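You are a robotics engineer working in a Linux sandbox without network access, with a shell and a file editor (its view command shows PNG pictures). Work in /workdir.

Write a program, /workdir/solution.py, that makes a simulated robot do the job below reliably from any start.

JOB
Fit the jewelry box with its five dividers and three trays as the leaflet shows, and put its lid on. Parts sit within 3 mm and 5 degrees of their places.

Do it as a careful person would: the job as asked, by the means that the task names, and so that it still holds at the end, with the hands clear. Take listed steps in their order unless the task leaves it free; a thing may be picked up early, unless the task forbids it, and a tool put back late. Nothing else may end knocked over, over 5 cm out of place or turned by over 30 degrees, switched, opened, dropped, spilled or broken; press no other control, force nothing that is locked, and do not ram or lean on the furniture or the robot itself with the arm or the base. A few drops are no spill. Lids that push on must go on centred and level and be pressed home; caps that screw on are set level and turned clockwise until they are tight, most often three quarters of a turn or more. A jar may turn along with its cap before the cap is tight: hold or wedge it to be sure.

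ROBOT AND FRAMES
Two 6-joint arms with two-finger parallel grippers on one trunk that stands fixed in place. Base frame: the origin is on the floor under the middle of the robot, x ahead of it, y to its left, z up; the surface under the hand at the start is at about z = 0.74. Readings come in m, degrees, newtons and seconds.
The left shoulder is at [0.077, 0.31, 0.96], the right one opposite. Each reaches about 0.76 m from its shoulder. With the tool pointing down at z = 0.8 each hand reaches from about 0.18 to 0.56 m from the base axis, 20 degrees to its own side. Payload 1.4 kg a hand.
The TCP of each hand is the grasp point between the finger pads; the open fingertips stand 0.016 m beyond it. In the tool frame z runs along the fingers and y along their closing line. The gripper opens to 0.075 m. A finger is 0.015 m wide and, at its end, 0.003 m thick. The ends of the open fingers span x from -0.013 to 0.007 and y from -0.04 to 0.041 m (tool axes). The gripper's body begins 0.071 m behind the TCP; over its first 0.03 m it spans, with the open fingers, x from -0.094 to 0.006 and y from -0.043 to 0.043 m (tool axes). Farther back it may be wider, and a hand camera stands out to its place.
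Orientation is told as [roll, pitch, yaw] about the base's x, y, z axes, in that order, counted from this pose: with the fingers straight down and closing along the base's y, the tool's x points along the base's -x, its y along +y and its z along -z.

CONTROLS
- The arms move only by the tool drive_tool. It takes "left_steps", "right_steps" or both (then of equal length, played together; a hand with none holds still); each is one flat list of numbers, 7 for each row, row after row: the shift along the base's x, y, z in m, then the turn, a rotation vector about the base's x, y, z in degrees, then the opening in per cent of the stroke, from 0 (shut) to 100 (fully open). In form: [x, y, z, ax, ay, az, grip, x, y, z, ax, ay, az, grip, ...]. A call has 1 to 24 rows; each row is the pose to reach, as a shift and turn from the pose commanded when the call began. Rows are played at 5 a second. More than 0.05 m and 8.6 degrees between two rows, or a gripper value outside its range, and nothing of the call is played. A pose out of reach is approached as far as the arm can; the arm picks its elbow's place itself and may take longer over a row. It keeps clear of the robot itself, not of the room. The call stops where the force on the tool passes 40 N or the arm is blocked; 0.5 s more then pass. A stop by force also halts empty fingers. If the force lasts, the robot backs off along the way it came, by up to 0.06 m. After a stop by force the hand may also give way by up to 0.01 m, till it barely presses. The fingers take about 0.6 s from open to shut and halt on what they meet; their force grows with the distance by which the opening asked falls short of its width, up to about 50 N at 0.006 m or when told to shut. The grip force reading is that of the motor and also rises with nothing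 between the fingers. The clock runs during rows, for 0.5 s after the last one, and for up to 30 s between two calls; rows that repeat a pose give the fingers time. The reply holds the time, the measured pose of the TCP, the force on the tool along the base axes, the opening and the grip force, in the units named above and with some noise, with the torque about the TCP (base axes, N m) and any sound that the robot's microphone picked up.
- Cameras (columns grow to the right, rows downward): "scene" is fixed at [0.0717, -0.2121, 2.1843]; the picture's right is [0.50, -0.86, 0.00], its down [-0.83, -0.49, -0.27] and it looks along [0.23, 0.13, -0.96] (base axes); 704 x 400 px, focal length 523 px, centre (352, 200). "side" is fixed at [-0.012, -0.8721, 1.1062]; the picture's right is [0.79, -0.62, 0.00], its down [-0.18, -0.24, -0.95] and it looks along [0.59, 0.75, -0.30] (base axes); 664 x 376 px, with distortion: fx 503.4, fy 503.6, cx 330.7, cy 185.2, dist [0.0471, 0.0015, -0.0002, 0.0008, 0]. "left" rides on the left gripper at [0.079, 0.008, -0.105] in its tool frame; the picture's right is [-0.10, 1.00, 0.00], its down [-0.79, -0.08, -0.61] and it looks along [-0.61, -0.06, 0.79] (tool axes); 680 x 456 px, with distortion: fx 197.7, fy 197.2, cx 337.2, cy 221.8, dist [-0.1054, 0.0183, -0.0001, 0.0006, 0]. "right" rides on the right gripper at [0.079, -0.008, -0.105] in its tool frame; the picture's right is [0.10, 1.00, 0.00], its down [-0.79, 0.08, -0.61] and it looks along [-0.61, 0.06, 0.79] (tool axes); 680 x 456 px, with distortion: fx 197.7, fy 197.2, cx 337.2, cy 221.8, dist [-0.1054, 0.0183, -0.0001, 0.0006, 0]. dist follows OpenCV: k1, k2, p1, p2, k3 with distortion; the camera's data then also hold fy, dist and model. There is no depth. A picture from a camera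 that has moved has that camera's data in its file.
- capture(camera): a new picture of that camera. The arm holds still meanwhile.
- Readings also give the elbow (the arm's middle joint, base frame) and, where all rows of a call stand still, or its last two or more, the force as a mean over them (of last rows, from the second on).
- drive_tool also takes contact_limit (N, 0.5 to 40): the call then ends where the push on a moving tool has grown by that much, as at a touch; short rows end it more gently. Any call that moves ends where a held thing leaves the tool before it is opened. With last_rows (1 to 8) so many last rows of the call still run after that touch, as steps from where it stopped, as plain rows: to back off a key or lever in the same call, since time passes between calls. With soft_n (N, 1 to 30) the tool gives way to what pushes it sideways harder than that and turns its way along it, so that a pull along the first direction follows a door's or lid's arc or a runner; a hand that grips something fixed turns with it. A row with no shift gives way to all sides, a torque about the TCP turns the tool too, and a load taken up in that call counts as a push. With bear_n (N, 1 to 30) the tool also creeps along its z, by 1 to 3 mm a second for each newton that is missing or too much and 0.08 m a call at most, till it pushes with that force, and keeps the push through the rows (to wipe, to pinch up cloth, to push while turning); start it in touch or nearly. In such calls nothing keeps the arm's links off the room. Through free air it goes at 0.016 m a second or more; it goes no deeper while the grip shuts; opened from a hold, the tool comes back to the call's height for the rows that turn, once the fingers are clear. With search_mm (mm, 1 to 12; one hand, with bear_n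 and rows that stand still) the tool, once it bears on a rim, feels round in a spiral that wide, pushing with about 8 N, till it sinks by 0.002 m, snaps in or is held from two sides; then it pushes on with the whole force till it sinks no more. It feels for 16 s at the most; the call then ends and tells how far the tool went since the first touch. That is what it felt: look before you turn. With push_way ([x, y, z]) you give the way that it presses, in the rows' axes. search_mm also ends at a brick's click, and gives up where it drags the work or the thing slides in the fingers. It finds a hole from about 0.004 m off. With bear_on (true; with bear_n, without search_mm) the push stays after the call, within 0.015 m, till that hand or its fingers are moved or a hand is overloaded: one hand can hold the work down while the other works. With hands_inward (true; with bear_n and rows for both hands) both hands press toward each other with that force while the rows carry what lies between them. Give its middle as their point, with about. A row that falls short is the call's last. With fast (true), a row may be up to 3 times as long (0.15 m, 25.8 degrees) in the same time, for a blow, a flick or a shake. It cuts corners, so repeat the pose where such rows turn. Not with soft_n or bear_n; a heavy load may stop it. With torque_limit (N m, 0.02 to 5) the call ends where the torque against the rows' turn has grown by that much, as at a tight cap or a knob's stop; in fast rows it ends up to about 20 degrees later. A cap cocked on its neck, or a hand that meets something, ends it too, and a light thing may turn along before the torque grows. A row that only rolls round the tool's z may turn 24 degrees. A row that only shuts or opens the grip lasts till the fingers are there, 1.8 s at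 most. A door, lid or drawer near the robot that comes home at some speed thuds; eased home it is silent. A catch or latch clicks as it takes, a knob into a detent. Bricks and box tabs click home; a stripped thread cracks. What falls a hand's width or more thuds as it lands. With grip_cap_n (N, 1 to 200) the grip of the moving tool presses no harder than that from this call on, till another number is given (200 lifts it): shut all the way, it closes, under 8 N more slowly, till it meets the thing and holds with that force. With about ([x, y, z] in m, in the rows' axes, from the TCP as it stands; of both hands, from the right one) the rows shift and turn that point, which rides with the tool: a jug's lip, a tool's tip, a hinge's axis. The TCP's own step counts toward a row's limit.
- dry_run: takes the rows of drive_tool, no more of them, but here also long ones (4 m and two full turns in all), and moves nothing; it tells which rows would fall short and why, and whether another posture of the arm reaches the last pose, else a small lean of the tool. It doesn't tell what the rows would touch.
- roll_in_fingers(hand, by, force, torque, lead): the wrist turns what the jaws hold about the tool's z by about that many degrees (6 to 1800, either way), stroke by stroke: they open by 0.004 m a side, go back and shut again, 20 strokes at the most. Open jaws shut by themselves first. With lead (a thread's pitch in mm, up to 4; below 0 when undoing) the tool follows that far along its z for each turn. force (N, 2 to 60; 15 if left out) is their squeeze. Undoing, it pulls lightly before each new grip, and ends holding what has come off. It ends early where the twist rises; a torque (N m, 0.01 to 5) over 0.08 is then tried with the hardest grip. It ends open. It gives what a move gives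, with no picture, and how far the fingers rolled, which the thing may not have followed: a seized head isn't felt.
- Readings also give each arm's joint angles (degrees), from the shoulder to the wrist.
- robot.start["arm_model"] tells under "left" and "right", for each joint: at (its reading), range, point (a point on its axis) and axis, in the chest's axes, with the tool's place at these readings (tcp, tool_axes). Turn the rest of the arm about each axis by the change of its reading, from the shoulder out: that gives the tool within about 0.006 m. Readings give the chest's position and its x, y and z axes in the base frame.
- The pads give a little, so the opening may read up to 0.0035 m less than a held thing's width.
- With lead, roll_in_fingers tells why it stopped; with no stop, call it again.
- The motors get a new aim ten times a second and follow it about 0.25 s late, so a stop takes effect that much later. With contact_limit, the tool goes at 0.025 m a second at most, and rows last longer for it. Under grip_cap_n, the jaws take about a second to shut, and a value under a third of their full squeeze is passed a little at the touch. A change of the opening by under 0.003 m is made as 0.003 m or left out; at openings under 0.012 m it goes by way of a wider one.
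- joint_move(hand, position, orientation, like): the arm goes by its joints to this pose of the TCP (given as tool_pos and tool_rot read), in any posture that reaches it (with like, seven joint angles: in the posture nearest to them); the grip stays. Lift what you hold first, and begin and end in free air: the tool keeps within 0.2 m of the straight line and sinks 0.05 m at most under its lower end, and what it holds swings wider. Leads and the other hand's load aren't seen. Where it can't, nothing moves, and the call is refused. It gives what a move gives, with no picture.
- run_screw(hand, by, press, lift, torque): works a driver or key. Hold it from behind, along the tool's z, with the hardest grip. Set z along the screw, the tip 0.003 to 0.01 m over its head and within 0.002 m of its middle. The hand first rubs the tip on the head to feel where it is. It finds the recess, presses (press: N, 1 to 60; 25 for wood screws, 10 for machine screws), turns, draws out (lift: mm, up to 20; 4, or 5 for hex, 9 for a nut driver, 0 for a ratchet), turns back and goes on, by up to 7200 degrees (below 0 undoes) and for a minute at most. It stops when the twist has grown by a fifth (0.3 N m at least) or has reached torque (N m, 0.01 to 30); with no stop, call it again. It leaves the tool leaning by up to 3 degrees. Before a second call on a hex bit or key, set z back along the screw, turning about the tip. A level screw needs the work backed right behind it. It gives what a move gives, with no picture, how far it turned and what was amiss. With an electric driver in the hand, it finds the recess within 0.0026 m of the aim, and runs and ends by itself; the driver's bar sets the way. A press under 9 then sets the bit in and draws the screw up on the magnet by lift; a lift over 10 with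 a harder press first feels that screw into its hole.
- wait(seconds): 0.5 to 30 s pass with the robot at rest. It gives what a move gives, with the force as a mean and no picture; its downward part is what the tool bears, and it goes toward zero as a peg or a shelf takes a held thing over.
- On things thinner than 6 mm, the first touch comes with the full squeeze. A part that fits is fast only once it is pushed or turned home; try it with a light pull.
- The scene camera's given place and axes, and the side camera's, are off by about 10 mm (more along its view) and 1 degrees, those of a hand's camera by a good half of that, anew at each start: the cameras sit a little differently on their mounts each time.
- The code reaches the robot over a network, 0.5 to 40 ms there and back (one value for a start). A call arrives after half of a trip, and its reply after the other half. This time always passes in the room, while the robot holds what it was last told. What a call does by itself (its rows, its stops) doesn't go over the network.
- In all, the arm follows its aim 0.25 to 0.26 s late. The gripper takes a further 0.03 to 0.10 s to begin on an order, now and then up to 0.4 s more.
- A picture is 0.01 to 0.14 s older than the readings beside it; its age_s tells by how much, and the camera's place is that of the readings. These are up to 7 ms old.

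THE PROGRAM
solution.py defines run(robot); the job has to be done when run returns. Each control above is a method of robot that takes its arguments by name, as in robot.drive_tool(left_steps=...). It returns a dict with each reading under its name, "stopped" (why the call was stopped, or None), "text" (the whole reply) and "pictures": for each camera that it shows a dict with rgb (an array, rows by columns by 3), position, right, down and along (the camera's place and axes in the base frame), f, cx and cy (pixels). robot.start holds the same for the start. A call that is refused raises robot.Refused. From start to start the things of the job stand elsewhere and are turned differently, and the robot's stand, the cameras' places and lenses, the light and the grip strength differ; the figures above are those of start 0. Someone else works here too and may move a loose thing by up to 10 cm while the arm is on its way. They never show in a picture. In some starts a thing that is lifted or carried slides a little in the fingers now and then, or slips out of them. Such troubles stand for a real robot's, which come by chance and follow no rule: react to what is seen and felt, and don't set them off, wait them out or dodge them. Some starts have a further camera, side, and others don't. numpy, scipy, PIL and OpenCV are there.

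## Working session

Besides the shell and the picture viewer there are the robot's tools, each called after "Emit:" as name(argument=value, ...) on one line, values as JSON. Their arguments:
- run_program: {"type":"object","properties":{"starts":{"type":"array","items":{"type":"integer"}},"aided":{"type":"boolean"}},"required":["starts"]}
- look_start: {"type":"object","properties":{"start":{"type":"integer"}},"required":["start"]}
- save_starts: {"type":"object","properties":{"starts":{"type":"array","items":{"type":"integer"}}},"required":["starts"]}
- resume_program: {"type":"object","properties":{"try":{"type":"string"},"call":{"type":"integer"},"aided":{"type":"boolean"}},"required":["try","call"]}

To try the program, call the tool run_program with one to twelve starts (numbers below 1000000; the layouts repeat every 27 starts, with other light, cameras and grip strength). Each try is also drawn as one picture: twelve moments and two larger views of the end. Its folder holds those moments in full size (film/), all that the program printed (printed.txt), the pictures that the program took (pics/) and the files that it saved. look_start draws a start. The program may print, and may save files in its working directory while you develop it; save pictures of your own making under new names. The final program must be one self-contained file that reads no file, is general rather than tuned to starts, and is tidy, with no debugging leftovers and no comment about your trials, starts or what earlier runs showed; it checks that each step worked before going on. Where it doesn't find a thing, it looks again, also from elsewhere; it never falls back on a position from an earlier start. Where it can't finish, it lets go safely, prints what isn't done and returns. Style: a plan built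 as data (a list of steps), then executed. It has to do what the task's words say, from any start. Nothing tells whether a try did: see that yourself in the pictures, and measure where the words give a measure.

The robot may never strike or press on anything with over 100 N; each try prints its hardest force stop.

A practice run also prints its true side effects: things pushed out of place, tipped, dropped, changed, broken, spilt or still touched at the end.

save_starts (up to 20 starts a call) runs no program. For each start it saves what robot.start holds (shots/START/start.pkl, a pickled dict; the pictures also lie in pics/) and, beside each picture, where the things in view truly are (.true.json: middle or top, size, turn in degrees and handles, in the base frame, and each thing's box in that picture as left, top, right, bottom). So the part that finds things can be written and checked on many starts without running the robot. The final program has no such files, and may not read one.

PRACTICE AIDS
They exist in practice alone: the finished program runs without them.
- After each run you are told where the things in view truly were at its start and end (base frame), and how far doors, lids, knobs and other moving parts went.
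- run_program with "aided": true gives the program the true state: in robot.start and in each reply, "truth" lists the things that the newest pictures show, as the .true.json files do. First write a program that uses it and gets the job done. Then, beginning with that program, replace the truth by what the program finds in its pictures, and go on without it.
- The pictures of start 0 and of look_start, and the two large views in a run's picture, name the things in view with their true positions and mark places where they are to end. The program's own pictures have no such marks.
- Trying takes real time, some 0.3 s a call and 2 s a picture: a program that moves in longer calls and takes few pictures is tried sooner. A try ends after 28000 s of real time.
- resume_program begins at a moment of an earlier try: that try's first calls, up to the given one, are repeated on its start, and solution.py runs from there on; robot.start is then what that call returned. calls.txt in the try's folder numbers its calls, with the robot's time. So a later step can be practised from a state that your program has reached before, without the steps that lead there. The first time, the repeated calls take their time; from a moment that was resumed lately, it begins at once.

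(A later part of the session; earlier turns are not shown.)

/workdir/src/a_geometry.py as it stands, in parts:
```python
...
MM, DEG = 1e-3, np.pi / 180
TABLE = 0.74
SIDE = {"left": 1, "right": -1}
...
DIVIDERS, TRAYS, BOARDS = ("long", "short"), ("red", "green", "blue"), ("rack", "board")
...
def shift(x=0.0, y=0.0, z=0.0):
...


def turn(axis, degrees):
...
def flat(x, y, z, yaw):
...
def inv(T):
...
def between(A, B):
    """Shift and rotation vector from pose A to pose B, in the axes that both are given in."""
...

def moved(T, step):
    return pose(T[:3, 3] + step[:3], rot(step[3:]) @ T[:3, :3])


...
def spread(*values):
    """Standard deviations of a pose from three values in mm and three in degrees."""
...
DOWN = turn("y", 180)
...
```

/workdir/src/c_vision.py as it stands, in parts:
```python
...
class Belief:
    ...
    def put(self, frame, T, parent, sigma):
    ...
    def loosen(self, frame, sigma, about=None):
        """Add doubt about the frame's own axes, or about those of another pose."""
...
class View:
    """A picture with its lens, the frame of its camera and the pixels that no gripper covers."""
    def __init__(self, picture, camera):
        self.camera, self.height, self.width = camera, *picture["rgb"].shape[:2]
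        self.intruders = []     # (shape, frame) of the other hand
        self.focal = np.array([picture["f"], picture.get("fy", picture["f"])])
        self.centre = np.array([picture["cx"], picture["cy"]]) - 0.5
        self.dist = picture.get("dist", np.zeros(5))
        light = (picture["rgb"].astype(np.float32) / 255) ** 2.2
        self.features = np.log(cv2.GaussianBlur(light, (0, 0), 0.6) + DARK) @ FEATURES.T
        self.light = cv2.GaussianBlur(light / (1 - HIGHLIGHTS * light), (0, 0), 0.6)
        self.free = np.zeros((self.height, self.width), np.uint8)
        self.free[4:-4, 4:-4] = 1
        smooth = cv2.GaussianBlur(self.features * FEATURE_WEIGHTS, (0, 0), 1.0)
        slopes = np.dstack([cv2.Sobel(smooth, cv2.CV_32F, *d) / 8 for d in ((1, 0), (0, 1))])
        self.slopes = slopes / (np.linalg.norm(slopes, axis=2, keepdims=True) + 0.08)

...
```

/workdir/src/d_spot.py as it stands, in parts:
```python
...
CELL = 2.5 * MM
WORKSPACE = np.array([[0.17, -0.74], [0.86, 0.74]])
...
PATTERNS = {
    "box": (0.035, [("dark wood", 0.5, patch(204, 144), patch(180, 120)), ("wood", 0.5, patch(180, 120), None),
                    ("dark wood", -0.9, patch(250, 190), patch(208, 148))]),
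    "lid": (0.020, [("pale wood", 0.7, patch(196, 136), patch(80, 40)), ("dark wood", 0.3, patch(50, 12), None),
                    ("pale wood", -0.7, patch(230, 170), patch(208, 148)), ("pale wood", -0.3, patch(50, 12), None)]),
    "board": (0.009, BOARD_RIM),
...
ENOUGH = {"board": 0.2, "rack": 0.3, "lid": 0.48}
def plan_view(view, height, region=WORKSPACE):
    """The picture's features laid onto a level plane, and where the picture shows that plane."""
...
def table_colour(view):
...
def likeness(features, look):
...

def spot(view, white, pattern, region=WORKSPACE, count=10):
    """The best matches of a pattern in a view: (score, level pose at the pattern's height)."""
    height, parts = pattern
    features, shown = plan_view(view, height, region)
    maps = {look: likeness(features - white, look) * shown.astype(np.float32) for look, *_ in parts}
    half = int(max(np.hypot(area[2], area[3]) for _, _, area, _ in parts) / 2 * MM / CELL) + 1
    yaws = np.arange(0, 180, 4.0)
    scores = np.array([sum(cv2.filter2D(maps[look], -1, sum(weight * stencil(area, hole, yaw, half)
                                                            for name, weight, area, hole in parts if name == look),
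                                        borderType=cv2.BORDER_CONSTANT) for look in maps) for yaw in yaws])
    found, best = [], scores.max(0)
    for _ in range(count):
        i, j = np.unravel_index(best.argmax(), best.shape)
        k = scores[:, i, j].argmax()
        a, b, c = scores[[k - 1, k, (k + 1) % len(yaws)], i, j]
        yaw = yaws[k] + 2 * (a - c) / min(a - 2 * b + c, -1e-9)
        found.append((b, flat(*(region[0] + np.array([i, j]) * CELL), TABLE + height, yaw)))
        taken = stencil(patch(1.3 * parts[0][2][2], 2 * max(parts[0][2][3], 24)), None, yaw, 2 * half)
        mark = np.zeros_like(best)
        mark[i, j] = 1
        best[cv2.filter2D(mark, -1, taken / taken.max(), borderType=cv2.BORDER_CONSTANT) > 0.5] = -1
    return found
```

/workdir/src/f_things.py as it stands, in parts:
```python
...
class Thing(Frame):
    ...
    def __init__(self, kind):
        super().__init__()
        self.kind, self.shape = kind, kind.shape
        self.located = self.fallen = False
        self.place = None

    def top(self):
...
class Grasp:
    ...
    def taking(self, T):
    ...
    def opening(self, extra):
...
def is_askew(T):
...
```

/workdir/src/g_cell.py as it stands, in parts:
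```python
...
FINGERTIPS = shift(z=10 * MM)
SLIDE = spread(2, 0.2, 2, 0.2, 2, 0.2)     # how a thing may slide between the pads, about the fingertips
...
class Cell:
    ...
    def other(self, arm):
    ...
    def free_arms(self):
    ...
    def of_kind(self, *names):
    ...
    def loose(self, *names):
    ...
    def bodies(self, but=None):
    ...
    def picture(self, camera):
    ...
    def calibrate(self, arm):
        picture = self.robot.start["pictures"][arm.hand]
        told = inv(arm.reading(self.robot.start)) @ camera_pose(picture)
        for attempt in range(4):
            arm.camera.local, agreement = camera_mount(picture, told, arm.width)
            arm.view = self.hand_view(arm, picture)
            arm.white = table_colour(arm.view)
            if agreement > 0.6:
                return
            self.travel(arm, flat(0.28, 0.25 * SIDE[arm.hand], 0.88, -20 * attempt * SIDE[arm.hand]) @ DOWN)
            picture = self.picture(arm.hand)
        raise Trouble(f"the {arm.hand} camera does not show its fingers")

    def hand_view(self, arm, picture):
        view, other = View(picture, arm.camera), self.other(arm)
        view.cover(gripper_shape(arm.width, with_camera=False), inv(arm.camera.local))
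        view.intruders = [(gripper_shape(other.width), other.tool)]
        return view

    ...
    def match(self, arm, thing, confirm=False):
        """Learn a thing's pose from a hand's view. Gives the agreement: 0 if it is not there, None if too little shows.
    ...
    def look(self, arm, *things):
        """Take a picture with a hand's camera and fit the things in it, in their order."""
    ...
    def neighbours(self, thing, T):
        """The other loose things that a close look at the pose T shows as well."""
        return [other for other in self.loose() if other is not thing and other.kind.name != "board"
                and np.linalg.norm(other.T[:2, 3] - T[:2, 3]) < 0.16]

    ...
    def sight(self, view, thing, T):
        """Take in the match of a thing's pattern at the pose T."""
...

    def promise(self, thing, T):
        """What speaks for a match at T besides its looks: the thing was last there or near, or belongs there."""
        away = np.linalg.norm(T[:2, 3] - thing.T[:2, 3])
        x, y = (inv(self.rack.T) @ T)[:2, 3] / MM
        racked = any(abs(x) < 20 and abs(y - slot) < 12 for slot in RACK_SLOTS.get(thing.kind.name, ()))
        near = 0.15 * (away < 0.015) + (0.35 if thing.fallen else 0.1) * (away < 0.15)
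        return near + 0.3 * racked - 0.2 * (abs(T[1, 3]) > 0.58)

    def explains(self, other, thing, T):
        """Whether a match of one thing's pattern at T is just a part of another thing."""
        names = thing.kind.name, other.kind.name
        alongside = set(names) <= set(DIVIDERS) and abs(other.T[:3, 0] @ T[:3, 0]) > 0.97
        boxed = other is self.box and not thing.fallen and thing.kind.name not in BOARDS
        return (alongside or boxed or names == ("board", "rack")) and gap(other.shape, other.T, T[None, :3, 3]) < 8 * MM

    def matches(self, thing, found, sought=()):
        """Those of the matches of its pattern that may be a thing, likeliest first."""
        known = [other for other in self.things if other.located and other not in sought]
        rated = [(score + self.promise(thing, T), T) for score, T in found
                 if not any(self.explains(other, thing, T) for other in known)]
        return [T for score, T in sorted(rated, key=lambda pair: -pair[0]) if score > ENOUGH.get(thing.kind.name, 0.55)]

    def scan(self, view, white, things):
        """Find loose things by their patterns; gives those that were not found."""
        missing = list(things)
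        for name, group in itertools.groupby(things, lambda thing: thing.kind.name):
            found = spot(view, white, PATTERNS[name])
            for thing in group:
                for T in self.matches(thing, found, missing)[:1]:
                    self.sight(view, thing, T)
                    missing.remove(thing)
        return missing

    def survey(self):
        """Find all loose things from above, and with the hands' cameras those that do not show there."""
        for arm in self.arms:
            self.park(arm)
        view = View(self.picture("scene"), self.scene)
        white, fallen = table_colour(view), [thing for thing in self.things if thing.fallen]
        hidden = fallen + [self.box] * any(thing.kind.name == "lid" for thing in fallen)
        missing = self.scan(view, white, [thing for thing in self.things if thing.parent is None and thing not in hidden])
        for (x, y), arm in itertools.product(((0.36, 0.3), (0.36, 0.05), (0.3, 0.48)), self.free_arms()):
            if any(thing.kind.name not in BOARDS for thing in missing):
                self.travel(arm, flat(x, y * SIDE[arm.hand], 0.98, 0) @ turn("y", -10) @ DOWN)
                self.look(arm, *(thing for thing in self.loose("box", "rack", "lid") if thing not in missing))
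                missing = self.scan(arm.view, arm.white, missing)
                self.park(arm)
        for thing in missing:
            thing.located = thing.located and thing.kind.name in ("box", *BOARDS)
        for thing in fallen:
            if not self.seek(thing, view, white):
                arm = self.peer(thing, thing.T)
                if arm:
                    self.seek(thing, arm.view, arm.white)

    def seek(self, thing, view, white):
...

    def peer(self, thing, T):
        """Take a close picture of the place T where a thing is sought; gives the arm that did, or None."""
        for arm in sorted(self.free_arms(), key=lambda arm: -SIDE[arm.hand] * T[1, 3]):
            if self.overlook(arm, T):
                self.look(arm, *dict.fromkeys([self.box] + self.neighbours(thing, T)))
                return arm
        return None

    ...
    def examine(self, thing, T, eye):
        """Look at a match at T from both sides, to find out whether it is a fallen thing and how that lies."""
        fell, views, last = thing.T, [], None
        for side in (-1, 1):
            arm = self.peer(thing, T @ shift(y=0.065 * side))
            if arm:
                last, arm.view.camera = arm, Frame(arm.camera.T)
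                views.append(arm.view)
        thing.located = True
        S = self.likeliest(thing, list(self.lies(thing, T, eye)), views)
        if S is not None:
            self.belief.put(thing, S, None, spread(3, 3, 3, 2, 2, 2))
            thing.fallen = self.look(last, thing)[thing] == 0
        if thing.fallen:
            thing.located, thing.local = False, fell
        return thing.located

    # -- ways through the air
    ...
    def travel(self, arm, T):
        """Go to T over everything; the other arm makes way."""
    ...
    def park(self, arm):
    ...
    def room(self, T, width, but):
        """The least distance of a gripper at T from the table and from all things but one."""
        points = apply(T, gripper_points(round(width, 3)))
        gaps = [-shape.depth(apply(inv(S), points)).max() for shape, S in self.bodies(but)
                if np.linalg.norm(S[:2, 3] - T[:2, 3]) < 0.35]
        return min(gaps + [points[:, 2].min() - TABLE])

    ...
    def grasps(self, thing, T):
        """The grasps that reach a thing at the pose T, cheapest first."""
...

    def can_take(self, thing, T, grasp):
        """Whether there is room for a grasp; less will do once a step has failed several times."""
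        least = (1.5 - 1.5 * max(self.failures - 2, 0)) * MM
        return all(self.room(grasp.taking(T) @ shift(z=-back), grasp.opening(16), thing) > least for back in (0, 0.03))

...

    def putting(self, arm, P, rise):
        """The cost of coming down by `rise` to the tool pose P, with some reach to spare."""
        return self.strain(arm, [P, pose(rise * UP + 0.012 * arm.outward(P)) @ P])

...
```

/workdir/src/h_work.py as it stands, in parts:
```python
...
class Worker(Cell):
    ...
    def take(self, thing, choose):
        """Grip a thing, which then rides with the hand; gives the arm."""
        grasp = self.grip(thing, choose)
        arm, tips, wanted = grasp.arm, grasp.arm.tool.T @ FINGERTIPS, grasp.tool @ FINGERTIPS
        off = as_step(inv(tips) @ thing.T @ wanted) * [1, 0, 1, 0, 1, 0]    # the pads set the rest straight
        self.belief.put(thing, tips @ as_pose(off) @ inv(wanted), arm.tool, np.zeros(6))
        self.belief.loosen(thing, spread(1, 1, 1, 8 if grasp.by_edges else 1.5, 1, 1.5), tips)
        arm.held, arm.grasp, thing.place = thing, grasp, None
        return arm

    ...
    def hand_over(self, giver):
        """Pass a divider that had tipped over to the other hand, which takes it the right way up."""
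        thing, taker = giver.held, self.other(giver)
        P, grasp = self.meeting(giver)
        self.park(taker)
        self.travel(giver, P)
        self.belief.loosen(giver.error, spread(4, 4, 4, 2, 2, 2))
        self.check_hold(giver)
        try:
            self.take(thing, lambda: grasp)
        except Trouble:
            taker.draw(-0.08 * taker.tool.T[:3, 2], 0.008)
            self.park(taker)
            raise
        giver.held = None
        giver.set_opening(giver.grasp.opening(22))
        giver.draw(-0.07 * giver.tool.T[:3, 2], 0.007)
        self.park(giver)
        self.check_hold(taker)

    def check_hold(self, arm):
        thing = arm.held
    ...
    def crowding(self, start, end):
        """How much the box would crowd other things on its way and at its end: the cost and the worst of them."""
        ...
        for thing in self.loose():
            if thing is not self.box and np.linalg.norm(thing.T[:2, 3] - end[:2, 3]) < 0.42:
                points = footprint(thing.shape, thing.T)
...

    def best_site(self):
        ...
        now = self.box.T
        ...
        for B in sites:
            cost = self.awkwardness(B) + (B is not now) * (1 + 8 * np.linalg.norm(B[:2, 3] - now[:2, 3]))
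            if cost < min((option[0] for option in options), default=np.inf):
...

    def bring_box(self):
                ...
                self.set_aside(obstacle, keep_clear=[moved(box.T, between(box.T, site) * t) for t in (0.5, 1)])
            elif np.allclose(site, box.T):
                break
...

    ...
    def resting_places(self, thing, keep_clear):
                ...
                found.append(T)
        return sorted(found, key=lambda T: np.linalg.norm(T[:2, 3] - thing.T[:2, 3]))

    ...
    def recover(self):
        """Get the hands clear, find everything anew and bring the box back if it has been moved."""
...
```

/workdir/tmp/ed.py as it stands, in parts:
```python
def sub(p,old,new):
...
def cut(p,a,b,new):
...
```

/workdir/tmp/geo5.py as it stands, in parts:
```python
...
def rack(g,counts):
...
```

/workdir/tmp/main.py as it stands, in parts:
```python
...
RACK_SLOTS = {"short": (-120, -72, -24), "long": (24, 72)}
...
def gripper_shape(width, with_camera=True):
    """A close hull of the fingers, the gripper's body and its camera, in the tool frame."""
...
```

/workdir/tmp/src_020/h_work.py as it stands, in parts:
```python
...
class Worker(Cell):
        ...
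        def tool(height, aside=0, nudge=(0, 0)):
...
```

```bash
cd /workdir; sed -n 300,520p src/h_work.py; cat src/z_dev.py; cat tmp/x_drop.py; cat build.py; cat tmp/ed.py; cat tmp/cond.py
```

```text
            P = eye @ turn("z", 180 + skew) @ turn("y", -pitch) @ DOWN @ pose(-watcher.camera.local[:3, 3])
            P = shift(z=max(0, floor - watcher.lowest(P))) @ P
            options.append((worth(P), P))
        best = next((P for _, P in sorted(options, key=lambda option: -option[0]) if is_open(P)), None)
        if best is not None and best is not options[0][1]:
            watcher.opening = 0.012
            self.travel(watcher, best)

    def watch(self, thing):
        """Look at the box and at a part on its way into it with both hands; the plainest sights count first."""
        self.shoot(*self.arms)
        seen = {self.box: [], thing: []}
        sizes = {(arm, sight): self.edges(arm.view, sight).plainness.sum() for arm in self.arms for sight in seen}
        for arm, sight in sorted(sizes, key=lambda pair: (pair[0].held is not pair[1], -sizes[pair])):
            if sight is self.box and thing.kind.name == "lid" and gap(thing.shape, thing.T, arm.tool.T[None, :3, 3]) < 0:
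                continue
            minor = sight is thing and any(seen[sight]) and sizes[arm, sight] < 0.5 * sizes[self.other(arm), sight]
            seen[sight].append(self.match(arm, sight, confirm=minor))
        if not any(seen[self.box]):
            raise Trouble("the box does not show where it should")
        if 0 in seen[thing] and not any(seen[thing]):
            raise Trouble(f"the {thing.kind.name} does not show where it should")

    def over(self, arm, place, height, aside=0):
        """The tool pose that holds a part some mm over a place in the box and some mm aside along the box."""
        return self.box.T @ shift(aside * MM, 0, height * MM) @ place @ inv(arm.held.local)

    def misfit(self, thing, place):
        """How far a part is from a place: along its x and y, and with the highest corner of its foot (mm)."""
        S = inv(self.box.T @ place) @ thing.T
        return np.r_[abs(S[:2, 3]), apply(S, thing.shape.corners[::2])[:, 2].max()] / MM

    def after_touch(self, arm, place):
        """Look at a held part that may have touched the box; gives its misfit."""
        self.belief.loosen(arm.held, SLIDE / 3, arm.tool.T @ FINGERTIPS)
        self.belief.loosen(self.box, spread(0.7, 0.7, 0, 0, 0, 0.3))
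        self.watch(arm.held)
        return self.misfit(arm.held, place)

    def enter(self, arm, place, aside):
        """Bring the held part past the box's rim."""
        thing, rim = arm.held, arm.held.kind.ledges[0]
        for attempt, nudge in enumerate(NUDGES):
            nudged = place @ shift(*np.multiply(nudge, MM))
            arm.glide(self.over(arm, nudged, rim + 17, aside), 0.003)
            for height in (9, 4):
                arm.lower(self.over(arm, nudged, rim + height, aside))
                self.watch(thing)
            if thing.kind.name == "lid" and attempt % 2:
                self.tuck(arm, place)
            arm.lower(self.over(arm, nudged, rim - 5.5, aside), limit=2.5, patience=4)
            if self.after_touch(arm, place)[2] < max(rim - 2.5, thing.kind.leeway[2]):
                return
            arm.draw(25 * MM * UP, 0.008)
        raise Trouble(f"the {thing.kind.name} does not pass the rim")

    def tuck(self, arm, place):
        """Dip a corner of the lid into the box, slide it into the box's corner and lay the lid level there."""
        corner = shift(*arm.held.shape.hi[0, :2])
        tip = corner @ turn("y", 2.5) @ turn("x", -3.5) @ inv(corner)
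        inside, against, level = (self.over(arm, place @ shift(off * MM, off * MM) @ lean, 0)
                                  for off, lean in ((-4, tip), (8, tip), (6, np.eye(4))))
        arm.glide(shift(z=0.012) @ inside, 0.002)
        arm.lower(inside, limit=1.5)
        arm.carry(inside, against, 0.002)
        arm.carry(against, shift(z=-1.5 * MM) @ level, 0.001)
        self.belief.loosen(self.box, spread(4, 4, 0, 0, 0, 2))

    def sink(self, arm, place, aside):
        """Bring the held part from the rim down onto its place."""
        kind = arm.held.kind
        for attempt in range(8):
            for ledge in kind.ledges[1:]:
                arm.lower(self.over(arm, place, ledge + 6, aside), step=4 * MM, limit=5)
                arm.lower(self.over(arm, place, ledge - 3, aside), limit=3.5, patience=3)
            arm.lower(self.over(arm, place, 8), step=4 * MM, limit=5)
            arm.lower(self.over(arm, place, -4), limit=4)
            along, _, height = self.after_touch(arm, place)
            down = height < kind.leeway[2] - 0.8 * (kind.name != "lid")
            if down and (along < kind.leeway[0] - 0.8 or attempt > 2):
                return
            if down or attempt % 2:
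                arm.draw(7 * MM * UP, 0.004)
            if not down:
                arm.wiggle(2 * MM)
        raise Trouble(f"the {kind.name} does not go down")

    def seat(self, arm, place, drift):
        """Lower the held part into its place; `drift` tells how far off it keeps along the box at each ledge."""
        thing, watcher = arm.held, self.other(arm)
        hover, bottom, rim = (self.over(arm, place, height) for height in (
            hover_height(thing.kind) / MM, 0, thing.kind.ledges[0]))
        for elsewhere in (False, True):
            self.post(watcher, thing, rim @ thing.local, [hover, bottom, rim], elsewhere)
            agreement = self.look(watcher, self.box)[self.box]
            if agreement is None or agreement > 0.75:
                break
        self.travel(arm, self.over(arm, place, hover_height(thing.kind) / MM))
        self.belief.loosen(thing, SLIDE, arm.tool.T @ FINGERTIPS)
        self.watch(thing)
        self.enter(arm, place, drift[0])
        self.sink(arm, place, drift[1])
        self.let_go(arm, self.box)
        if thing.kind.name == "lid":    # from one side, a lid that rides on the rim can look seated
            self.post(arm, thing, thing.T, [watcher.tool.T])
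            self.belief.loosen(thing, spread(3, 3, 2, 1.5, 1.5, 1))
        self.watch(thing)

    def is_home(self, thing, place):
        turned = abs(yaw_of(inv(self.box.T @ place) @ thing.T))
        return turned < 4.5 and (self.misfit(thing, place) < thing.kind.leeway).all()

    def precedence(self, part):
        """Of like parts, one in a hand goes first, then one astray in the box, then the nearest that can be taken."""
        if not part.located or self.holder(part):
            return 0 if part.located else 9
        astray = gap(self.box.shape, self.box.T, footprint(part.shape, part.T)) < 0
        return np.linalg.norm(part.T[:2, 3]) + (0 if astray else 2 if self.any_grasp(part) else 4)

    def put_in(self, name, x, y, yaw, drift=(0, 0)):
        """Put a part of a kind at its place in the box (mm and degrees in the box's frame)."""
        place = flat(x * MM, y * MM, (BOX_RIM - KINDS[name].ledges[0]) * MM, yaw)
        thing = self.subject = min((part for part in self.of_kind(name) if part.place is None), key=self.precedence)
        if not thing.located:
            raise Trouble(f"no {name} was found")
        for _ in range(7):
            arm = self.holder(thing)
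            if arm is None:
                self.pick(thing, lambda: self.transfer(thing, thing.T, self.box.T @ place) or self.any_grasp(thing))
            elif not arm.grasp.upright:
                self.hand_over(arm)
            elif self.way_round(arm, place) is None:
                self.set_aside(thing, goal=self.box.T @ place)
            else:
                break
        else:
            raise Trouble(f"no hold brings the {name} to its place")
        place = self.way_round(arm, place)
        self.seat(arm, place, drift)
        if not self.is_home(thing, place):
            raise Trouble(f"the {name} does not sit in its place")
        thing.place = place

    # -- after trouble

    def lose(self, thing):
        """Forget how a part lies; it is sought as a fallen one."""
        self.belief.put(thing, thing.T, None, spread(50, 50, 50, 30, 30, 30))
        thing.located, thing.fallen = False, True

    def recover(self):
        """Get the hands clear, find everything anew and bring the box back if it has been moved."""
        for arm in self.arms:
            if arm.held and arm.width < max(arm.grasp.width - 3.6 * MM, 0.6 * MM):
                self.lose(arm.held)
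                arm.held = None
            if arm.held is None and arm.opening == 0:
                arm.set_opening(min(arm.width + 0.012, STROKE))
            self.rise(arm)
        if self.subject and not self.holder(self.subject) and (self.failures > 1 or is_askew(self.subject.T)):
            self.lose(self.subject)
        self.survey()
        if self.box_site is not None and self.awkwardness(self.box.T) > self.awkwardness(self.box_site) + 4:
            self.bring_box()

    def put_down(self, arm):
        """Put a held part on a free place, or failing that on whatever lies below."""
        try:
            self.set_aside(arm.held)
        except Trouble:
            if arm.held:
                arm.lower(shift(z=TABLE - 0.01 - arm.lowest(arm.tool.T)) @ arm.tool.T, step=4 * MM)
                self.let_go(arm, None)

    def finish(self):
        for arm in self.arms:
            if arm.held:
                self.put_down(arm)
            self.park(arm)


# ---------------------------------------------------------------- the plan

PLAN = [
    ("find the things", Worker.find_all, ()),
    ("slide the box within reach of both arms", Worker.bring_box, ()),
    ("fit the far long divider", Worker.put_in, ("long", 0, 20.5, 0)),
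    ("fit the near long divider", Worker.put_in, ("long", 0, -20.5, 0)),
    ("fit the right short divider", Worker.put_in, ("short", 45, 0, 90)),
    ("fit the middle short divider", Worker.put_in, ("short", 0, 0, 90)),
    ("fit the left short divider", Worker.put_in, ("short", -45, 0, 90)),
    ("put the red tray on the left", Worker.put_in, ("red", -59.5, 0, 0, (3, 0))),
    ("put the green tray in the middle", Worker.put_in, ("green", -0.3, 0, 0, (3, 2))),
    ("put the blue tray on the right", Worker.put_in, ("blue", 59.4, 0, 0, (-1.5, 0.3))),
    ("put the lid on", Worker.put_in, ("lid", 0, 0, 0)),
]
ATTEMPTS = 12


def attempt(worker, title, action, arguments):
    """Try a step till it works; after each failure the robot takes stock first."""
    worker.subject = None
    for failures in range(ATTEMPTS):
        worker.failures = failures
        try:
            if failures:
                worker.recover()
            action(worker, *arguments)
            return True
        except (Trouble, worker.robot.Refused) as trouble:
            print(f"{title}: {trouble}")
    return False


def run(robot):
    worker, left = Worker(robot), list(PLAN)
    while left and attempt(worker, *left[0]):
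        left.pop(0)
    attempt(worker, "clear the hands", Worker.finish, ())
    print("not done: " + "; ".join(step[0] for step in left) if left else "done")

# ======== dev hooks
import pickle, time, sys, os, traceback
np.set_printoptions(precision=1, suppress=True, linewidth=200)
U6 = spread(1, 1, 1, 1, 1, 1)
class Tap:
    def __init__(s, r):
        s.r, s.start, s.Refused, s.n, s.truth, s.log, s.t = r, r.start, r.Refused, 0, {}, [], 0
    def __getattr__(s, name):
        if name.startswith('__'): raise AttributeError(name)
        def call(**k):
            s.n += 1; r = getattr(s.r, name)(**k); s.t = r.get('time_s', s.t); s.last = r
            tr = r.get('truth') or []
            s.truth = tr['things'] if isinstance(tr, dict) else tr
            s.log.append((name, k, {a: b for a, b in r.items() if a != 'pictures'}))
            if r.get('stopped') or 'sound' in r.get('text', '').lower() or 'hear' in r.get('text', '').lower(): say('!!', r['stopped'], [l for l in r['text'].splitlines() if 'sound' in l.lower() or 'hear' in l.lower()])
            return r
        return call
TAP = None; T0 = time.time()
OUT = []
def say(*a):
    OUT.append(' '.join(['#%d' % TAP.n] + [str(x) for x in a]))
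    if TAP.__class__.__name__ != 'Tap': __builtins__['print'](OUT[-1]) if isinstance(__builtins__, dict) else __builtins__.print(OUT[-1])
    else: open('say.txt', 'a').write(OUT[-1] + '\n')
_print = print
def print(*a, **k):
    if TAP.__class__.__name__ == 'Tap': say('PRINT', *a); _print('#%d' % TAP.n, *a, **k)
    else: _print(*a, **k)
def wrap(cls, name, before=None, after=None):
    f = getattr(cls, name)
    def g(s, *a, **k):
        if before: before(s, *a, **k)
        r = f(s, *a, **k)
        if after: after(s, r, *a, **k)
        return r
    setattr(cls, name, g)
    for i, st in enumerate(PLAN):
        if st[1] is f: PLAN[i] = (st[0], g, st[2])
FITS = []
_fe = fit_edges
def fit_edges(view, edges, expected, doubt, around=None):
    f = _fe(view, edges, expected, doubt, around); FITS.append((edges, f, expected)); return f
class Dump(pickle.Pickler):
    def persistent_id(s, o):
        if isinstance(o, type) and o.__name__ in ('Worker', 'Arm', 'Frame', 'Belief', 'Thing', 'Grasp', 'View', 'Tap'): return 'class', o.__name__
        if isinstance(o, Kind): return 'kind', o.name
        if isinstance(o, Shape): return 'shape', next(k for k in KINDS if KINDS[k].shape is o)
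        if isinstance(o, Tap): return 'tap', ''
class Load(pickle.Unpickler):
    def persistent_load(s, p): return {'class': lambda n: globals()[n], 'kind': KINDS.get, 'shape': lambda n: KINDS[n].shape, 'tap': lambda n: TAP}[p[0]](p[1])
def snapshot(s, tag):
    views = [a.view for a in s.arms]
    for a in s.arms: a.view = None
    os.makedirs('snap', exist_ok=True)
    with open('snap/%s_%04d.pkl' % (tag, TAP.n), 'wb') as f: Dump(f).dump(s)
    for a, v in zip(s.arms, views): a.view = v
_pic = Cell.picture
def picture(s, camera):
    p = _pic(s, camera); snapshot(s, 'snap'); return p
Cell.picture = picture
_search = Cell.search
def search(s, view, thing, **k):
    f = _search(s, view, thing, **k)
    SEARCH.append('-' if f is None else '%.2f/%d/s%.0f' % (f.agreement, len([e for e, g, _ in FITS if g is f][0].points), f.surprise)); return f
Cell.search = search
_match = Cell.match
def match(s, arm, thing, **k):
    SEARCH.clear(); r = _match(s, arm, thing, **k)
    NOTE.append(arm.hand[0].upper() + ':' + thing.kind.name + ('X' if r == 0 else ' ' if r else '?') + '>'.join(SEARCH))
    return r
Cell.match = match
NOTE = []; SEARCH = []; GOAL = [None]
def rel(s, thing):
    return between(GOAL[0], inv(s.box.T) @ thing.T) / U6
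TRUE = {'long': 'long', 'short': 'short', 'red': 'red', 'green': 'green', 'blue': 'blue', 'lid': 'jewelry box lid'}
def err(s, thing):
    b = [x for x in TAP.truth if x['name'] == 'jewelry box']; c = [x for x in TAP.truth if x['name'].startswith(TRUE[thing.kind.name])]
    if not b or not c: return ''
    mid = apply(thing.T, thing.shape.bounds.mean(0)) - apply(s.box.T, s.box.shape.bounds.mean(0))
    d = min((np.subtract(x['centre'], b[0]['centre']) for x in c), key=lambda d: np.linalg.norm(d - mid))
    y = b[0]['yaw'] + 180 * round((yaw_of(s.box.T) - b[0]['yaw']) / 180)
    return 'ERR %s' % ((mid @ s.box.T[:3, :3] - d @ turn('z', y)[:3, :3]) / MM)
def noted(name):
    f = getattr(Worker, name)
    def g(s, *a):
        NOTE.clear(); FITS.clear()
        try: return f(s, *a)
        finally: say(name, ' '.join(NOTE), *(['rel', rel(s, a[0]), err(s, a[0])] if name == 'watch' else []))
    setattr(Worker, name, g)
noted('look'); noted('watch')
def a_exam(s, r, t, T, eye): say('examined', t.kind.name, 'at', T[:2, 3] / MM, t.located, apply(t.T, t.shape.bounds.mean(0)) / MM, 'tilt %.0f' % (np.arccos(min(1, t.T[2, 2])) / DEG), NOTE[-1:], err(s, t), [(x['centre'], x['tilt']) for x in TAP.truth if x['name'].startswith(TRUE[t.kind.name])])
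VERDICTS = []
wrap(Cell, 'weigh', None, lambda s, r, *a: VERDICTS.append(r))
def a_likely(s, r, t, lies, views):
    say('verdicts', len(lies), len(views), ' '.join('%.0f/%.2f(r%.0f p%.0f z%.0f)' % (e, a, roll_of(S), np.arcsin(S[2, 0]) / DEG, apply(S, t.shape.bounds.mean(0))[2] / MM) for e, a, S in sorted(VERDICTS, key=lambda v: -v[0])[:7])); VERDICTS.clear(); FITS.clear()
wrap(Cell, 'likeliest', None, a_likely)
wrap(Cell, 'examine', lambda s, t, *a: snapshot(s, 'exam'), a_exam)
wrap(Worker, 'meeting', None, lambda s, r, g: say('meeting', g.hand, r[0][:3, 3] / MM, joints_for(g.hand, r[0])[0], 'taker', joints_for(r[1].arm.hand, r[1].taking(r[0] @ g.held.local))[0], 'gap %.0f' % (ball_gap(g.balls(r[0])[:-2], r[1].arm.balls(r[1].taking(r[0] @ g.held.local))[:-2]) / MM)))
def b_seat(s, arm, place, *a): GOAL[0] = place; snapshot(s, 'seat')
wrap(Worker, 'recover', lambda s: GOAL.__setitem__(0, None))
wrap(Worker, 'seat', b_seat, lambda s, r, *a: GOAL.__setitem__(0, None))
def b_put(s, *a): GOAL[0] = None; say('==== put_in', a, 't=%.0f real=%.0f' % (TAP.t, time.time() - T0)); snapshot(s, 'step')
def true_rel(s, *_):
    if not TAP.truth: return
    b = [x for x in TAP.truth if x['name'] == 'jewelry box']
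    if b:
        B = flat(*b[0]['centre'][:2], TABLE, b[0]['yaw'])
        say('truth', [(x['name'][:5], *(apply(inv(B), np.array(x['centre'])) / MM).round(1).tolist(), x['tilt']) for x in TAP.truth if x is not b[0] and np.hypot(*np.subtract(x['centre'], b[0]['centre'])[:2]) < .08])
wrap(Worker, 'put_in', b_put, true_rel)
wrap(Worker, 'approach', lambda s, t, g: say('approach', t.kind.name, g.arm.hand, 'pitch %.0f roll %d w %.1f cost %.1f' % (np.arccos(-g.tool[2, 2]) / DEG, g.roll, g.width / MM, g.cost), t.T[:3, 3] / MM, '%.0f' % yaw_of(t.T)))
wrap(Worker, 'grip', None, lambda s, g, t, c: say('gripped w %.1f' % (g.arm.width / MM), 'miss', as_step(inv(g.taking(t.T)) @ g.arm.tool.T) / U6, 'err', between(g.arm.read, g.arm.tool.T) / U6))
wrap(Worker, 'set_aside', lambda s, t, *a, **k: say('set_aside', t.kind.name))
wrap(Worker, 'check_hold', None, lambda s, r, a: say('hold', as_step(inv(FINGERTIPS) @ a.held.local @ a.grasp.tool @ FINGERTIPS) / U6, 'w %.1f' % (a.width / MM)))
wrap(Worker, 'slide_box', lambda s, B: say('slide', s.box.T[:2, 3] / MM, '%.0f' % yaw_of(s.box.T), '->', B[:2, 3] / MM, '%.0f' % yaw_of(B)), lambda s, r, B: say('box at', s.box.T[:3, 3] / MM, '%.0f' % yaw_of(s.box.T)))
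wrap(Cell, 'survey', None, lambda s, r: say('survey', ' '.join('%s(%.0f,%.0f,%.0f)' % (t.kind.name, *t.T[:2, 3] / MM, yaw_of(t.T)) if t.located else t.kind.name + '?' for t in s.things if t.parent is None)))
TRACE = []
def a_play(a, r, aims, **k):
    if GOAL[0] is not None and a.held: d = rel(WORKER[0], a.held); TRACE.append('%.1f,%.1f,%.1f|%.1f f%.1f' % (d[0], d[1], d[2], d[5], a.push(-UP)))
wrap(Arm, 'play', None, a_play)
def a_lower(a, r, *x, **k):
    if GOAL[0] is not None and a.held and (VERBOSE or not r or k.get('patience')): say('   lower', r, len(TRACE), ' ; '.join(TRACE[-(7 if k.get('patience') else 2):]), 'F', np.array(TAP.last.get(a.hand + '_force', 0)))
    TRACE.clear()
wrap(Arm, 'lower', None, a_lower)
wrap(Arm, 'wiggle', lambda *a: say('   wiggle'))
WORKER = [None]; VERBOSE = False
wrap(Worker, '__init__', None, lambda s, r, *a: WORKER.__setitem__(0, s))
_run = run
def run(robot):
    global TAP
    TAP = Tap(robot)
    try: _run(TAP)
    except Exception as e: say(traceback.format_exc()); print('CRASH', repr(e)[:150])
    finally: pickle.dump(TAP.log, open('log.pkl', 'wb')); print('end t=%.0f real=%.0f' % (TAP.t, time.time() - T0))
DROP = os.environ.get('DROP', 'long,short').split(',')
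_seat = Worker.seat; DROPPED = set(); RNG = np.random.default_rng()
def seat(s, arm, place, drift):
    t = arm.held
    if t.kind.name in DROP and t not in DROPPED and RNG.random() < 0.75:
        DROPPED.add(t)
        goal = s.box.T @ shift(z=hover_height(t.kind)) @ place @ inv(t.local)
        aims = arm.sweep(goal, s.clear_height())
        k = int(RNG.uniform(0.0, 1.0) ** 2 * len(aims))
        if s.clearance(arm, aims) < ARMS_APART: s.park(s.other(arm))
        if k: arm.play(aims[:k])
        P = arm.tool.T @ turn('x', RNG.uniform(-12, 12)) @ turn('y', RNG.uniform(-10, 10))
        if arm.margin(P) > 1: arm.glide(P)
        say('DROP', t.kind.name, k, 'of', len(aims), 'at', t.T[:3, 3] / MM)
        arm.set_opening(min(arm.width + 0.012, STROKE)); arm.draw(0.03 * UP - 0.02 * arm.outward(arm.tool.T), 0.02); arm.set_opening(0)
        raise Trouble('dropped on purpose')
    DROPPED.add(t)
    return _seat(s, arm, place, drift)
Worker.seat = seat
if DROP == ['long', 'short']: del PLAN[7:]
import sys,glob
def text(): return ''.join(open(f).read() for f in sorted(glob.glob('/workdir/src/[a-y]_*.py'))).rstrip()+'\n'
if __name__=='__main__':
    t=text(); open('/workdir/tmp/main.py','w').write(t)
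    if len(sys.argv)>1:
        if sys.argv[1]=='dev': t+='\n'+open('/workdir/src/z_dev.py').read()
        for f in sys.argv[2:]: t+='\n'+open(f).read()
        open('/workdir/solution.py','w').write(t)
    print(len(t.splitlines()),'lines')
def sub(p,old,new):
    p='/workdir/src/'+p; s=open(p).read(); assert s.count(old)==1,(p,old,s.count(old)); open(p,'w').write(s.replace(old,new))
def cut(p,a,b,new):
    p='/workdir/src/'+p; s=open(p).read(); i=s.index(a); j=s.index(b,i) if b else len(s); open(p,'w').write(s[:i]+new+s[j:])
import sys,re
run,lo,hi=sys.argv[1],int(sys.argv[2]),int(sys.argv[3]); pat=re.compile(sys.argv[4] if len(sys.argv)>4 else 'DROP|PRINT|examined|verdicts|meeting|approach|gripped|set_aside')
for l in open(f'/workdir/runs/{run}/say.txt'):
    m=re.match(r'#(\d+) ',l)
    if m and lo<=int(m.group(1))<=hi and pat.search(l):
        l=l.rstrip()
        if 'verdicts' in l: l=' '.join(l.split(' ')[:13])
        if 'examined' in l:
            m=re.search(r'(True|False) \[(.*?)\]',l); p=[float(x)/1000 for x in m.group(2).split()]
            T=eval(l[l.rindex('[(['):]) if '[([' in l else []
            l=l[:l.rindex('[([')]+str(min(T,key=lambda t:sum((a-b)**2 for a,b in zip(t[0],p)))) if T else l
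        l=re.sub(r' err \[.*','',l); l=re.sub(r'PRINT [^:]*:','PRINT',l); l=re.sub(r' +',' ',l)
        print(l[:int(sys.argv[5]) if len(sys.argv)>5 else 190])
```

```bash
cd /workdir; cp -r src tmp/src_031; cat > tmp/e32.py <<'EOF'
exec(open('/workdir/tmp/ed.py').read())
# 1 hand-over checks
sub('h_work.py','''        self.belief.loosen(giver.error, spread(4, 4, 4, 2, 2, 2))
        self.check_hold(giver)
''','''        self.belief.loosen(giver.error, spread(4, 4, 4, 2, 2, 2))
        self.belief.loosen(thing, SLIDE, giver.tool.T @ FINGERTIPS)
''')
sub('h_work.py','''        self.park(giver)
        self.check_hold(taker)
''','''        self.park(giver)
        self.travel(taker, flat(0.34, 0.25 * SIDE[taker.hand], 0.9, 0) @ DOWN)
        self.check_hold(taker)
''')
# 2, 4 survey / seek
sub('f_things.py','''        self.located = self.fallen = False
        self.place = None
''','''        self.located = self.fallen = False
        self.place = self.lost_at = None
''')
cut('g_cell.py','    def promise(self','    def explains(','''    def is_racked(self, thing, T):
        x, y = (inv(self.rack.T) @ T)[:2, 3] / MM
        return any(abs(x) < 20 and abs(y - slot) < 12 for slot in RACK_SLOTS.get(thing.kind.name, ()))

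    def promise(self, thing, T):
        """What speaks for a match at T besides its looks: the thing was last there or near, or belongs there."""
        if thing.fallen:
            return np.clip(0.6 - 2.5 * distance(T, thing.lost_at), -0.15, 0.4)
        near = 0.15 * (distance(T, thing.T) < 0.015) + 0.1 * (distance(T, thing.T) < 0.15)
        return near + 0.3 * self.is_racked(thing, T) - 0.2 * (abs(T[1, 3]) > 0.58)

''')
sub('a_geometry.py','''def moved(T, step):''','''def distance(A, B):
    """The level distance between two poses."""
    return np.linalg.norm(A[:2, 3] - B[:2, 3])


def moved(T, step):''')
cut('g_cell.py','    def matches(self','    def peer(','''    def matches(self, thing, found, sought=()):
        """Those of the matches of its pattern, (score, pose, eye), that may be a thing; likeliest first."""
        known = [other for other in self.things if other.located and other not in sought]
        rated = [(score + self.promise(thing, T), T, eye) for score, T, eye in found
                 if not any(self.explains(other, thing, T) for other in known)]
        rated.sort(key=lambda match: -match[0])
        return [(T, eye) for score, T, eye in rated if score > ENOUGH.get(thing.kind.name, 0.55)]

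    def scan(self, view, things):
        """Find loose things by their patterns; gives those that were not found."""
        missing = list(things)
        for name, group in itertools.groupby(things, lambda thing: thing.kind.name):
            found = spot(view, PATTERNS[name])
            for thing in group:
                for T, _ in self.matches(thing, found, missing)[:1]:
                    self.sight(view, thing, T)
                    missing.remove(thing)
        return missing

    def lose(self, thing):
        """Forget how a part lies; it is sought as a fallen one."""
        self.belief.put(thing, thing.T, None, spread(50, 50, 50, 30, 30, 30))
        thing.located, thing.fallen = False, True
        thing.lost_at = thing.T if thing.lost_at is None else thing.lost_at

    def survey(self):
        """Find all loose things from above, and with the hands' cameras those that do not show there."""
        for arm in self.arms:
            self.park(arm)
        view = View(self.picture("scene"), self.scene)
        view.white = table_colour(view)
        lid_fell = any(lid.fallen for lid in self.of_kind("lid"))
        sought = [thing for thing in self.things if thing.parent is None and not thing.fallen
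                  and not is_askew(thing.T) and not (thing is self.box and lid_fell)]
        stood = {thing: thing.T for thing in self.loose(*DIVIDERS) if thing in sought}
        missing = self.scan(view, sought)
        for (x, y), arm in itertools.product(((0.36, 0.3), (0.36, 0.05), (0.3, 0.48)), self.free_arms()):
            if any(thing.kind.name not in BOARDS for thing in missing):
                self.travel(arm, flat(x, y * SIDE[arm.hand], 0.98, 0) @ turn("y", -10) @ DOWN)
                self.look(arm, *(thing for thing in self.loose("box", "rack", "lid") if thing not in missing))
                missing = self.scan(arm.view, missing)
                self.park(arm)
        for thing in missing:
            thing.located = thing.located and thing.kind.name in ("box", *BOARDS)
        for thing, T in stood.items():  # a divider that has left its place may have tipped over
            if thing in missing or distance(thing.T, T) > 0.012 and not self.is_racked(thing, thing.T):
                self.lose(thing)
        for thing in self.things:
            if thing.fallen:
                self.seek(thing, view)

    def seek(self, thing, overview):
        """Examine the likeliest matches of a fallen thing, from above and in a close view, till it is found."""
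        arm, tried = self.peer(thing, thing.lost_at), []
        views = [overview, arm.view] if arm else [overview]
        for T, eye in self.matches(thing, [match for view in views for match in spot(view, PATTERNS[thing.kind.name])]):
            if len(tried) < 4 and thing.fallen and all(distance(T, other) > 0.012 for other in tried):
                tried.append(T)
                self.examine(thing, T, eye)

''')
sub('g_cell.py','''        if thing.fallen:
            thing.located, thing.local = False, fell
        return thing.located
''','''        if thing.fallen:
            thing.located, thing.local = False, thing.lost_at
''')
sub('g_cell.py','fell, views, last = thing.T, [], None','views, last = [], None')
cut('h_work.py','    def lose(self','    def recover(','')
sub('h_work.py','arm.held, arm.grasp, thing.place = thing, grasp, None','arm.held, arm.grasp, thing.place, thing.lost_at = thing, grasp, None, None')
sub('d_spot.py','def spot(view, white, pattern, region=WORKSPACE, count=10):\n    """The best matches of a pattern in a view: (score, level pose at the pattern\'s height)."""','def spot(view, pattern, count=10):\n    """The best matches of a pattern in a view: (score, level pose at the pattern\'s height, the eye that saw it)."""')
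sub('d_spot.py','features, shown = plan_view(view, height, region)\n    maps = {look: likeness(features - white, look)','features, shown = plan_view(view, height)\n    maps = {look: likeness(features - view.white, look)')
sub('d_spot.py','found.append((b, flat(*(region[0] + np.array([i, j]) * CELL), TABLE + height, yaw)))','found.append((b, flat(*(WORKSPACE[0] + np.array([i, j]) * CELL), TABLE + height, yaw), view.camera.T[:3, 3]))')
sub('c_vision.py','''        self.intruders = []     # (shape, frame) of the other hand
''','''        self.intruders = []     # (shape, frame) of the other hand
        self.white = None       # the table's colour
''')
sub('g_cell.py','''        view.intruders = [(gripper_shape(other.width), other.tool)]
''','''        view.intruders, view.white = [(gripper_shape(other.width), other.tool)], arm.white
''')
sub('g_cell.py','arm.white = table_colour(arm.view)','arm.white = arm.view.white = table_colour(arm.view)')
sub('g_cell.py','and np.linalg.norm(other.T[:2, 3] - T[:2, 3]) < 0.16]','and distance(other.T, T) < 0.16]')
sub('g_cell.py','''for shape, S in self.bodies(but)
                if np.linalg.norm(S[:2, 3] - T[:2, 3]) < 0.35]''','''for shape, S in self.bodies(but) if distance(S, T) < 0.35]''')
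sub('h_work.py','np.linalg.norm(thing.T[:2, 3] - end[:2, 3]) < 0.42','distance(thing.T, end) < 0.42')
sub('h_work.py','8 * np.linalg.norm(B[:2, 3] - now[:2, 3])','8 * distance(B, now)')
sub('h_work.py','lambda T: np.linalg.norm(T[:2, 3] - thing.T[:2, 3])','lambda T: distance(T, thing.T)')
# 3 tiny slides
sub('h_work.py','elif np.allclose(site, box.T):','elif distance(site, box.T) < 0.012 and abs(between(box.T, site)[5]) < 4 * DEG:')
# 5 room tolerances
cut('g_cell.py','    def can_take(self','    def putting(','''    def can_take(self, thing, T, grasp, least=1.5 * MM):
        return all(self.room(grasp.taking(T) @ shift(z=-back), grasp.opening(16), thing) > least for back in (0, 0.03))

    def any_grasp(self, thing):
        """The best grasp that has room; with each failure of a step, less room will do if there is no more."""
        choices = itertools.product(1.5 * MM * (1 - np.arange(min(self.failures, 4) + 1)), self.grasps(thing, thing.T))
        return next((grasp for least, grasp in choices if self.can_take(thing, thing.T, grasp, least)), None)

''')
EOF
python tmp/e32.py && python build.py dev && grep -n "white\|spot(\|scan(" src/z_dev.py tmp/mock.py | head; time python tmp/mock.py 8 2>&1 | tail -15
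```

```text
2049 lines
tmp/mock.py:41:def scan(s,view,white,things):
tmp/mock.py:43:    return _scan(s,view,white,[t for t in things if N[0]==1 or t.kind.name not in('box','long','short')])
#2 CRASH TypeError("scan() missing 1 required positional argument: 'things'")
#2 end t=0 real=1
Traceback (most recent call last):
  File "solution.py", line 2047, in run
  File "solution.py", line 1912, in run
  File "solution.py", line 1903, in attempt
  File "solution.py", line 1414, in find_all
  File "solution.py", line 1949, in g
  File "solution.py", line 1196, in survey
TypeError: scan() missing 1 required positional argument: 'things'

#2 PRINT CRASH TypeError("scan() missing 1 required positional argument: 'things'")
#2 PRINT end t=0 real=1

real	0m1.291s
user	0m1.465s
sys	0m0.203s
```

```bash
cd /workdir; sed -i 's/def scan(s,view,white,things)/def scan(s,view,things)/; s/_scan(s,view,white,/_scan(s,view,/' tmp/mock.py; time python tmp/mock.py 8 2>&1 | tail -6 | cut -c1-200
```

```text
    f=Fit(expected,np.diag(spread(.5,.5,.5,.3,.3,.3)**-2),RANDOM.uniform(.7,1),1); FITS.append((edges,f,expected)); return f
TypeError: Fit.__init__() missing 1 required positional argument: 'extent'

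#5 PRINT CRASH TypeError("Fit.__init__() missing 1 required positional argument: 'extent'")
#5 PRINT end t=7 real=10

real	0m10.645s
user	0m10.964s
sys	0m0.224s
```

```bash
cd /workdir; sed -i 's/RANDOM.uniform(.7,1),1)/RANDOM.uniform(.7,1),1,100)/' tmp/mock.py; time python tmp/mock.py 8 2>&1 | tail -6 | cut -c1-200
```

```text
#761 done
#761 end t=496 real=78
real	1m19.063s
user	1m19.288s
sys	0m0.290s
```

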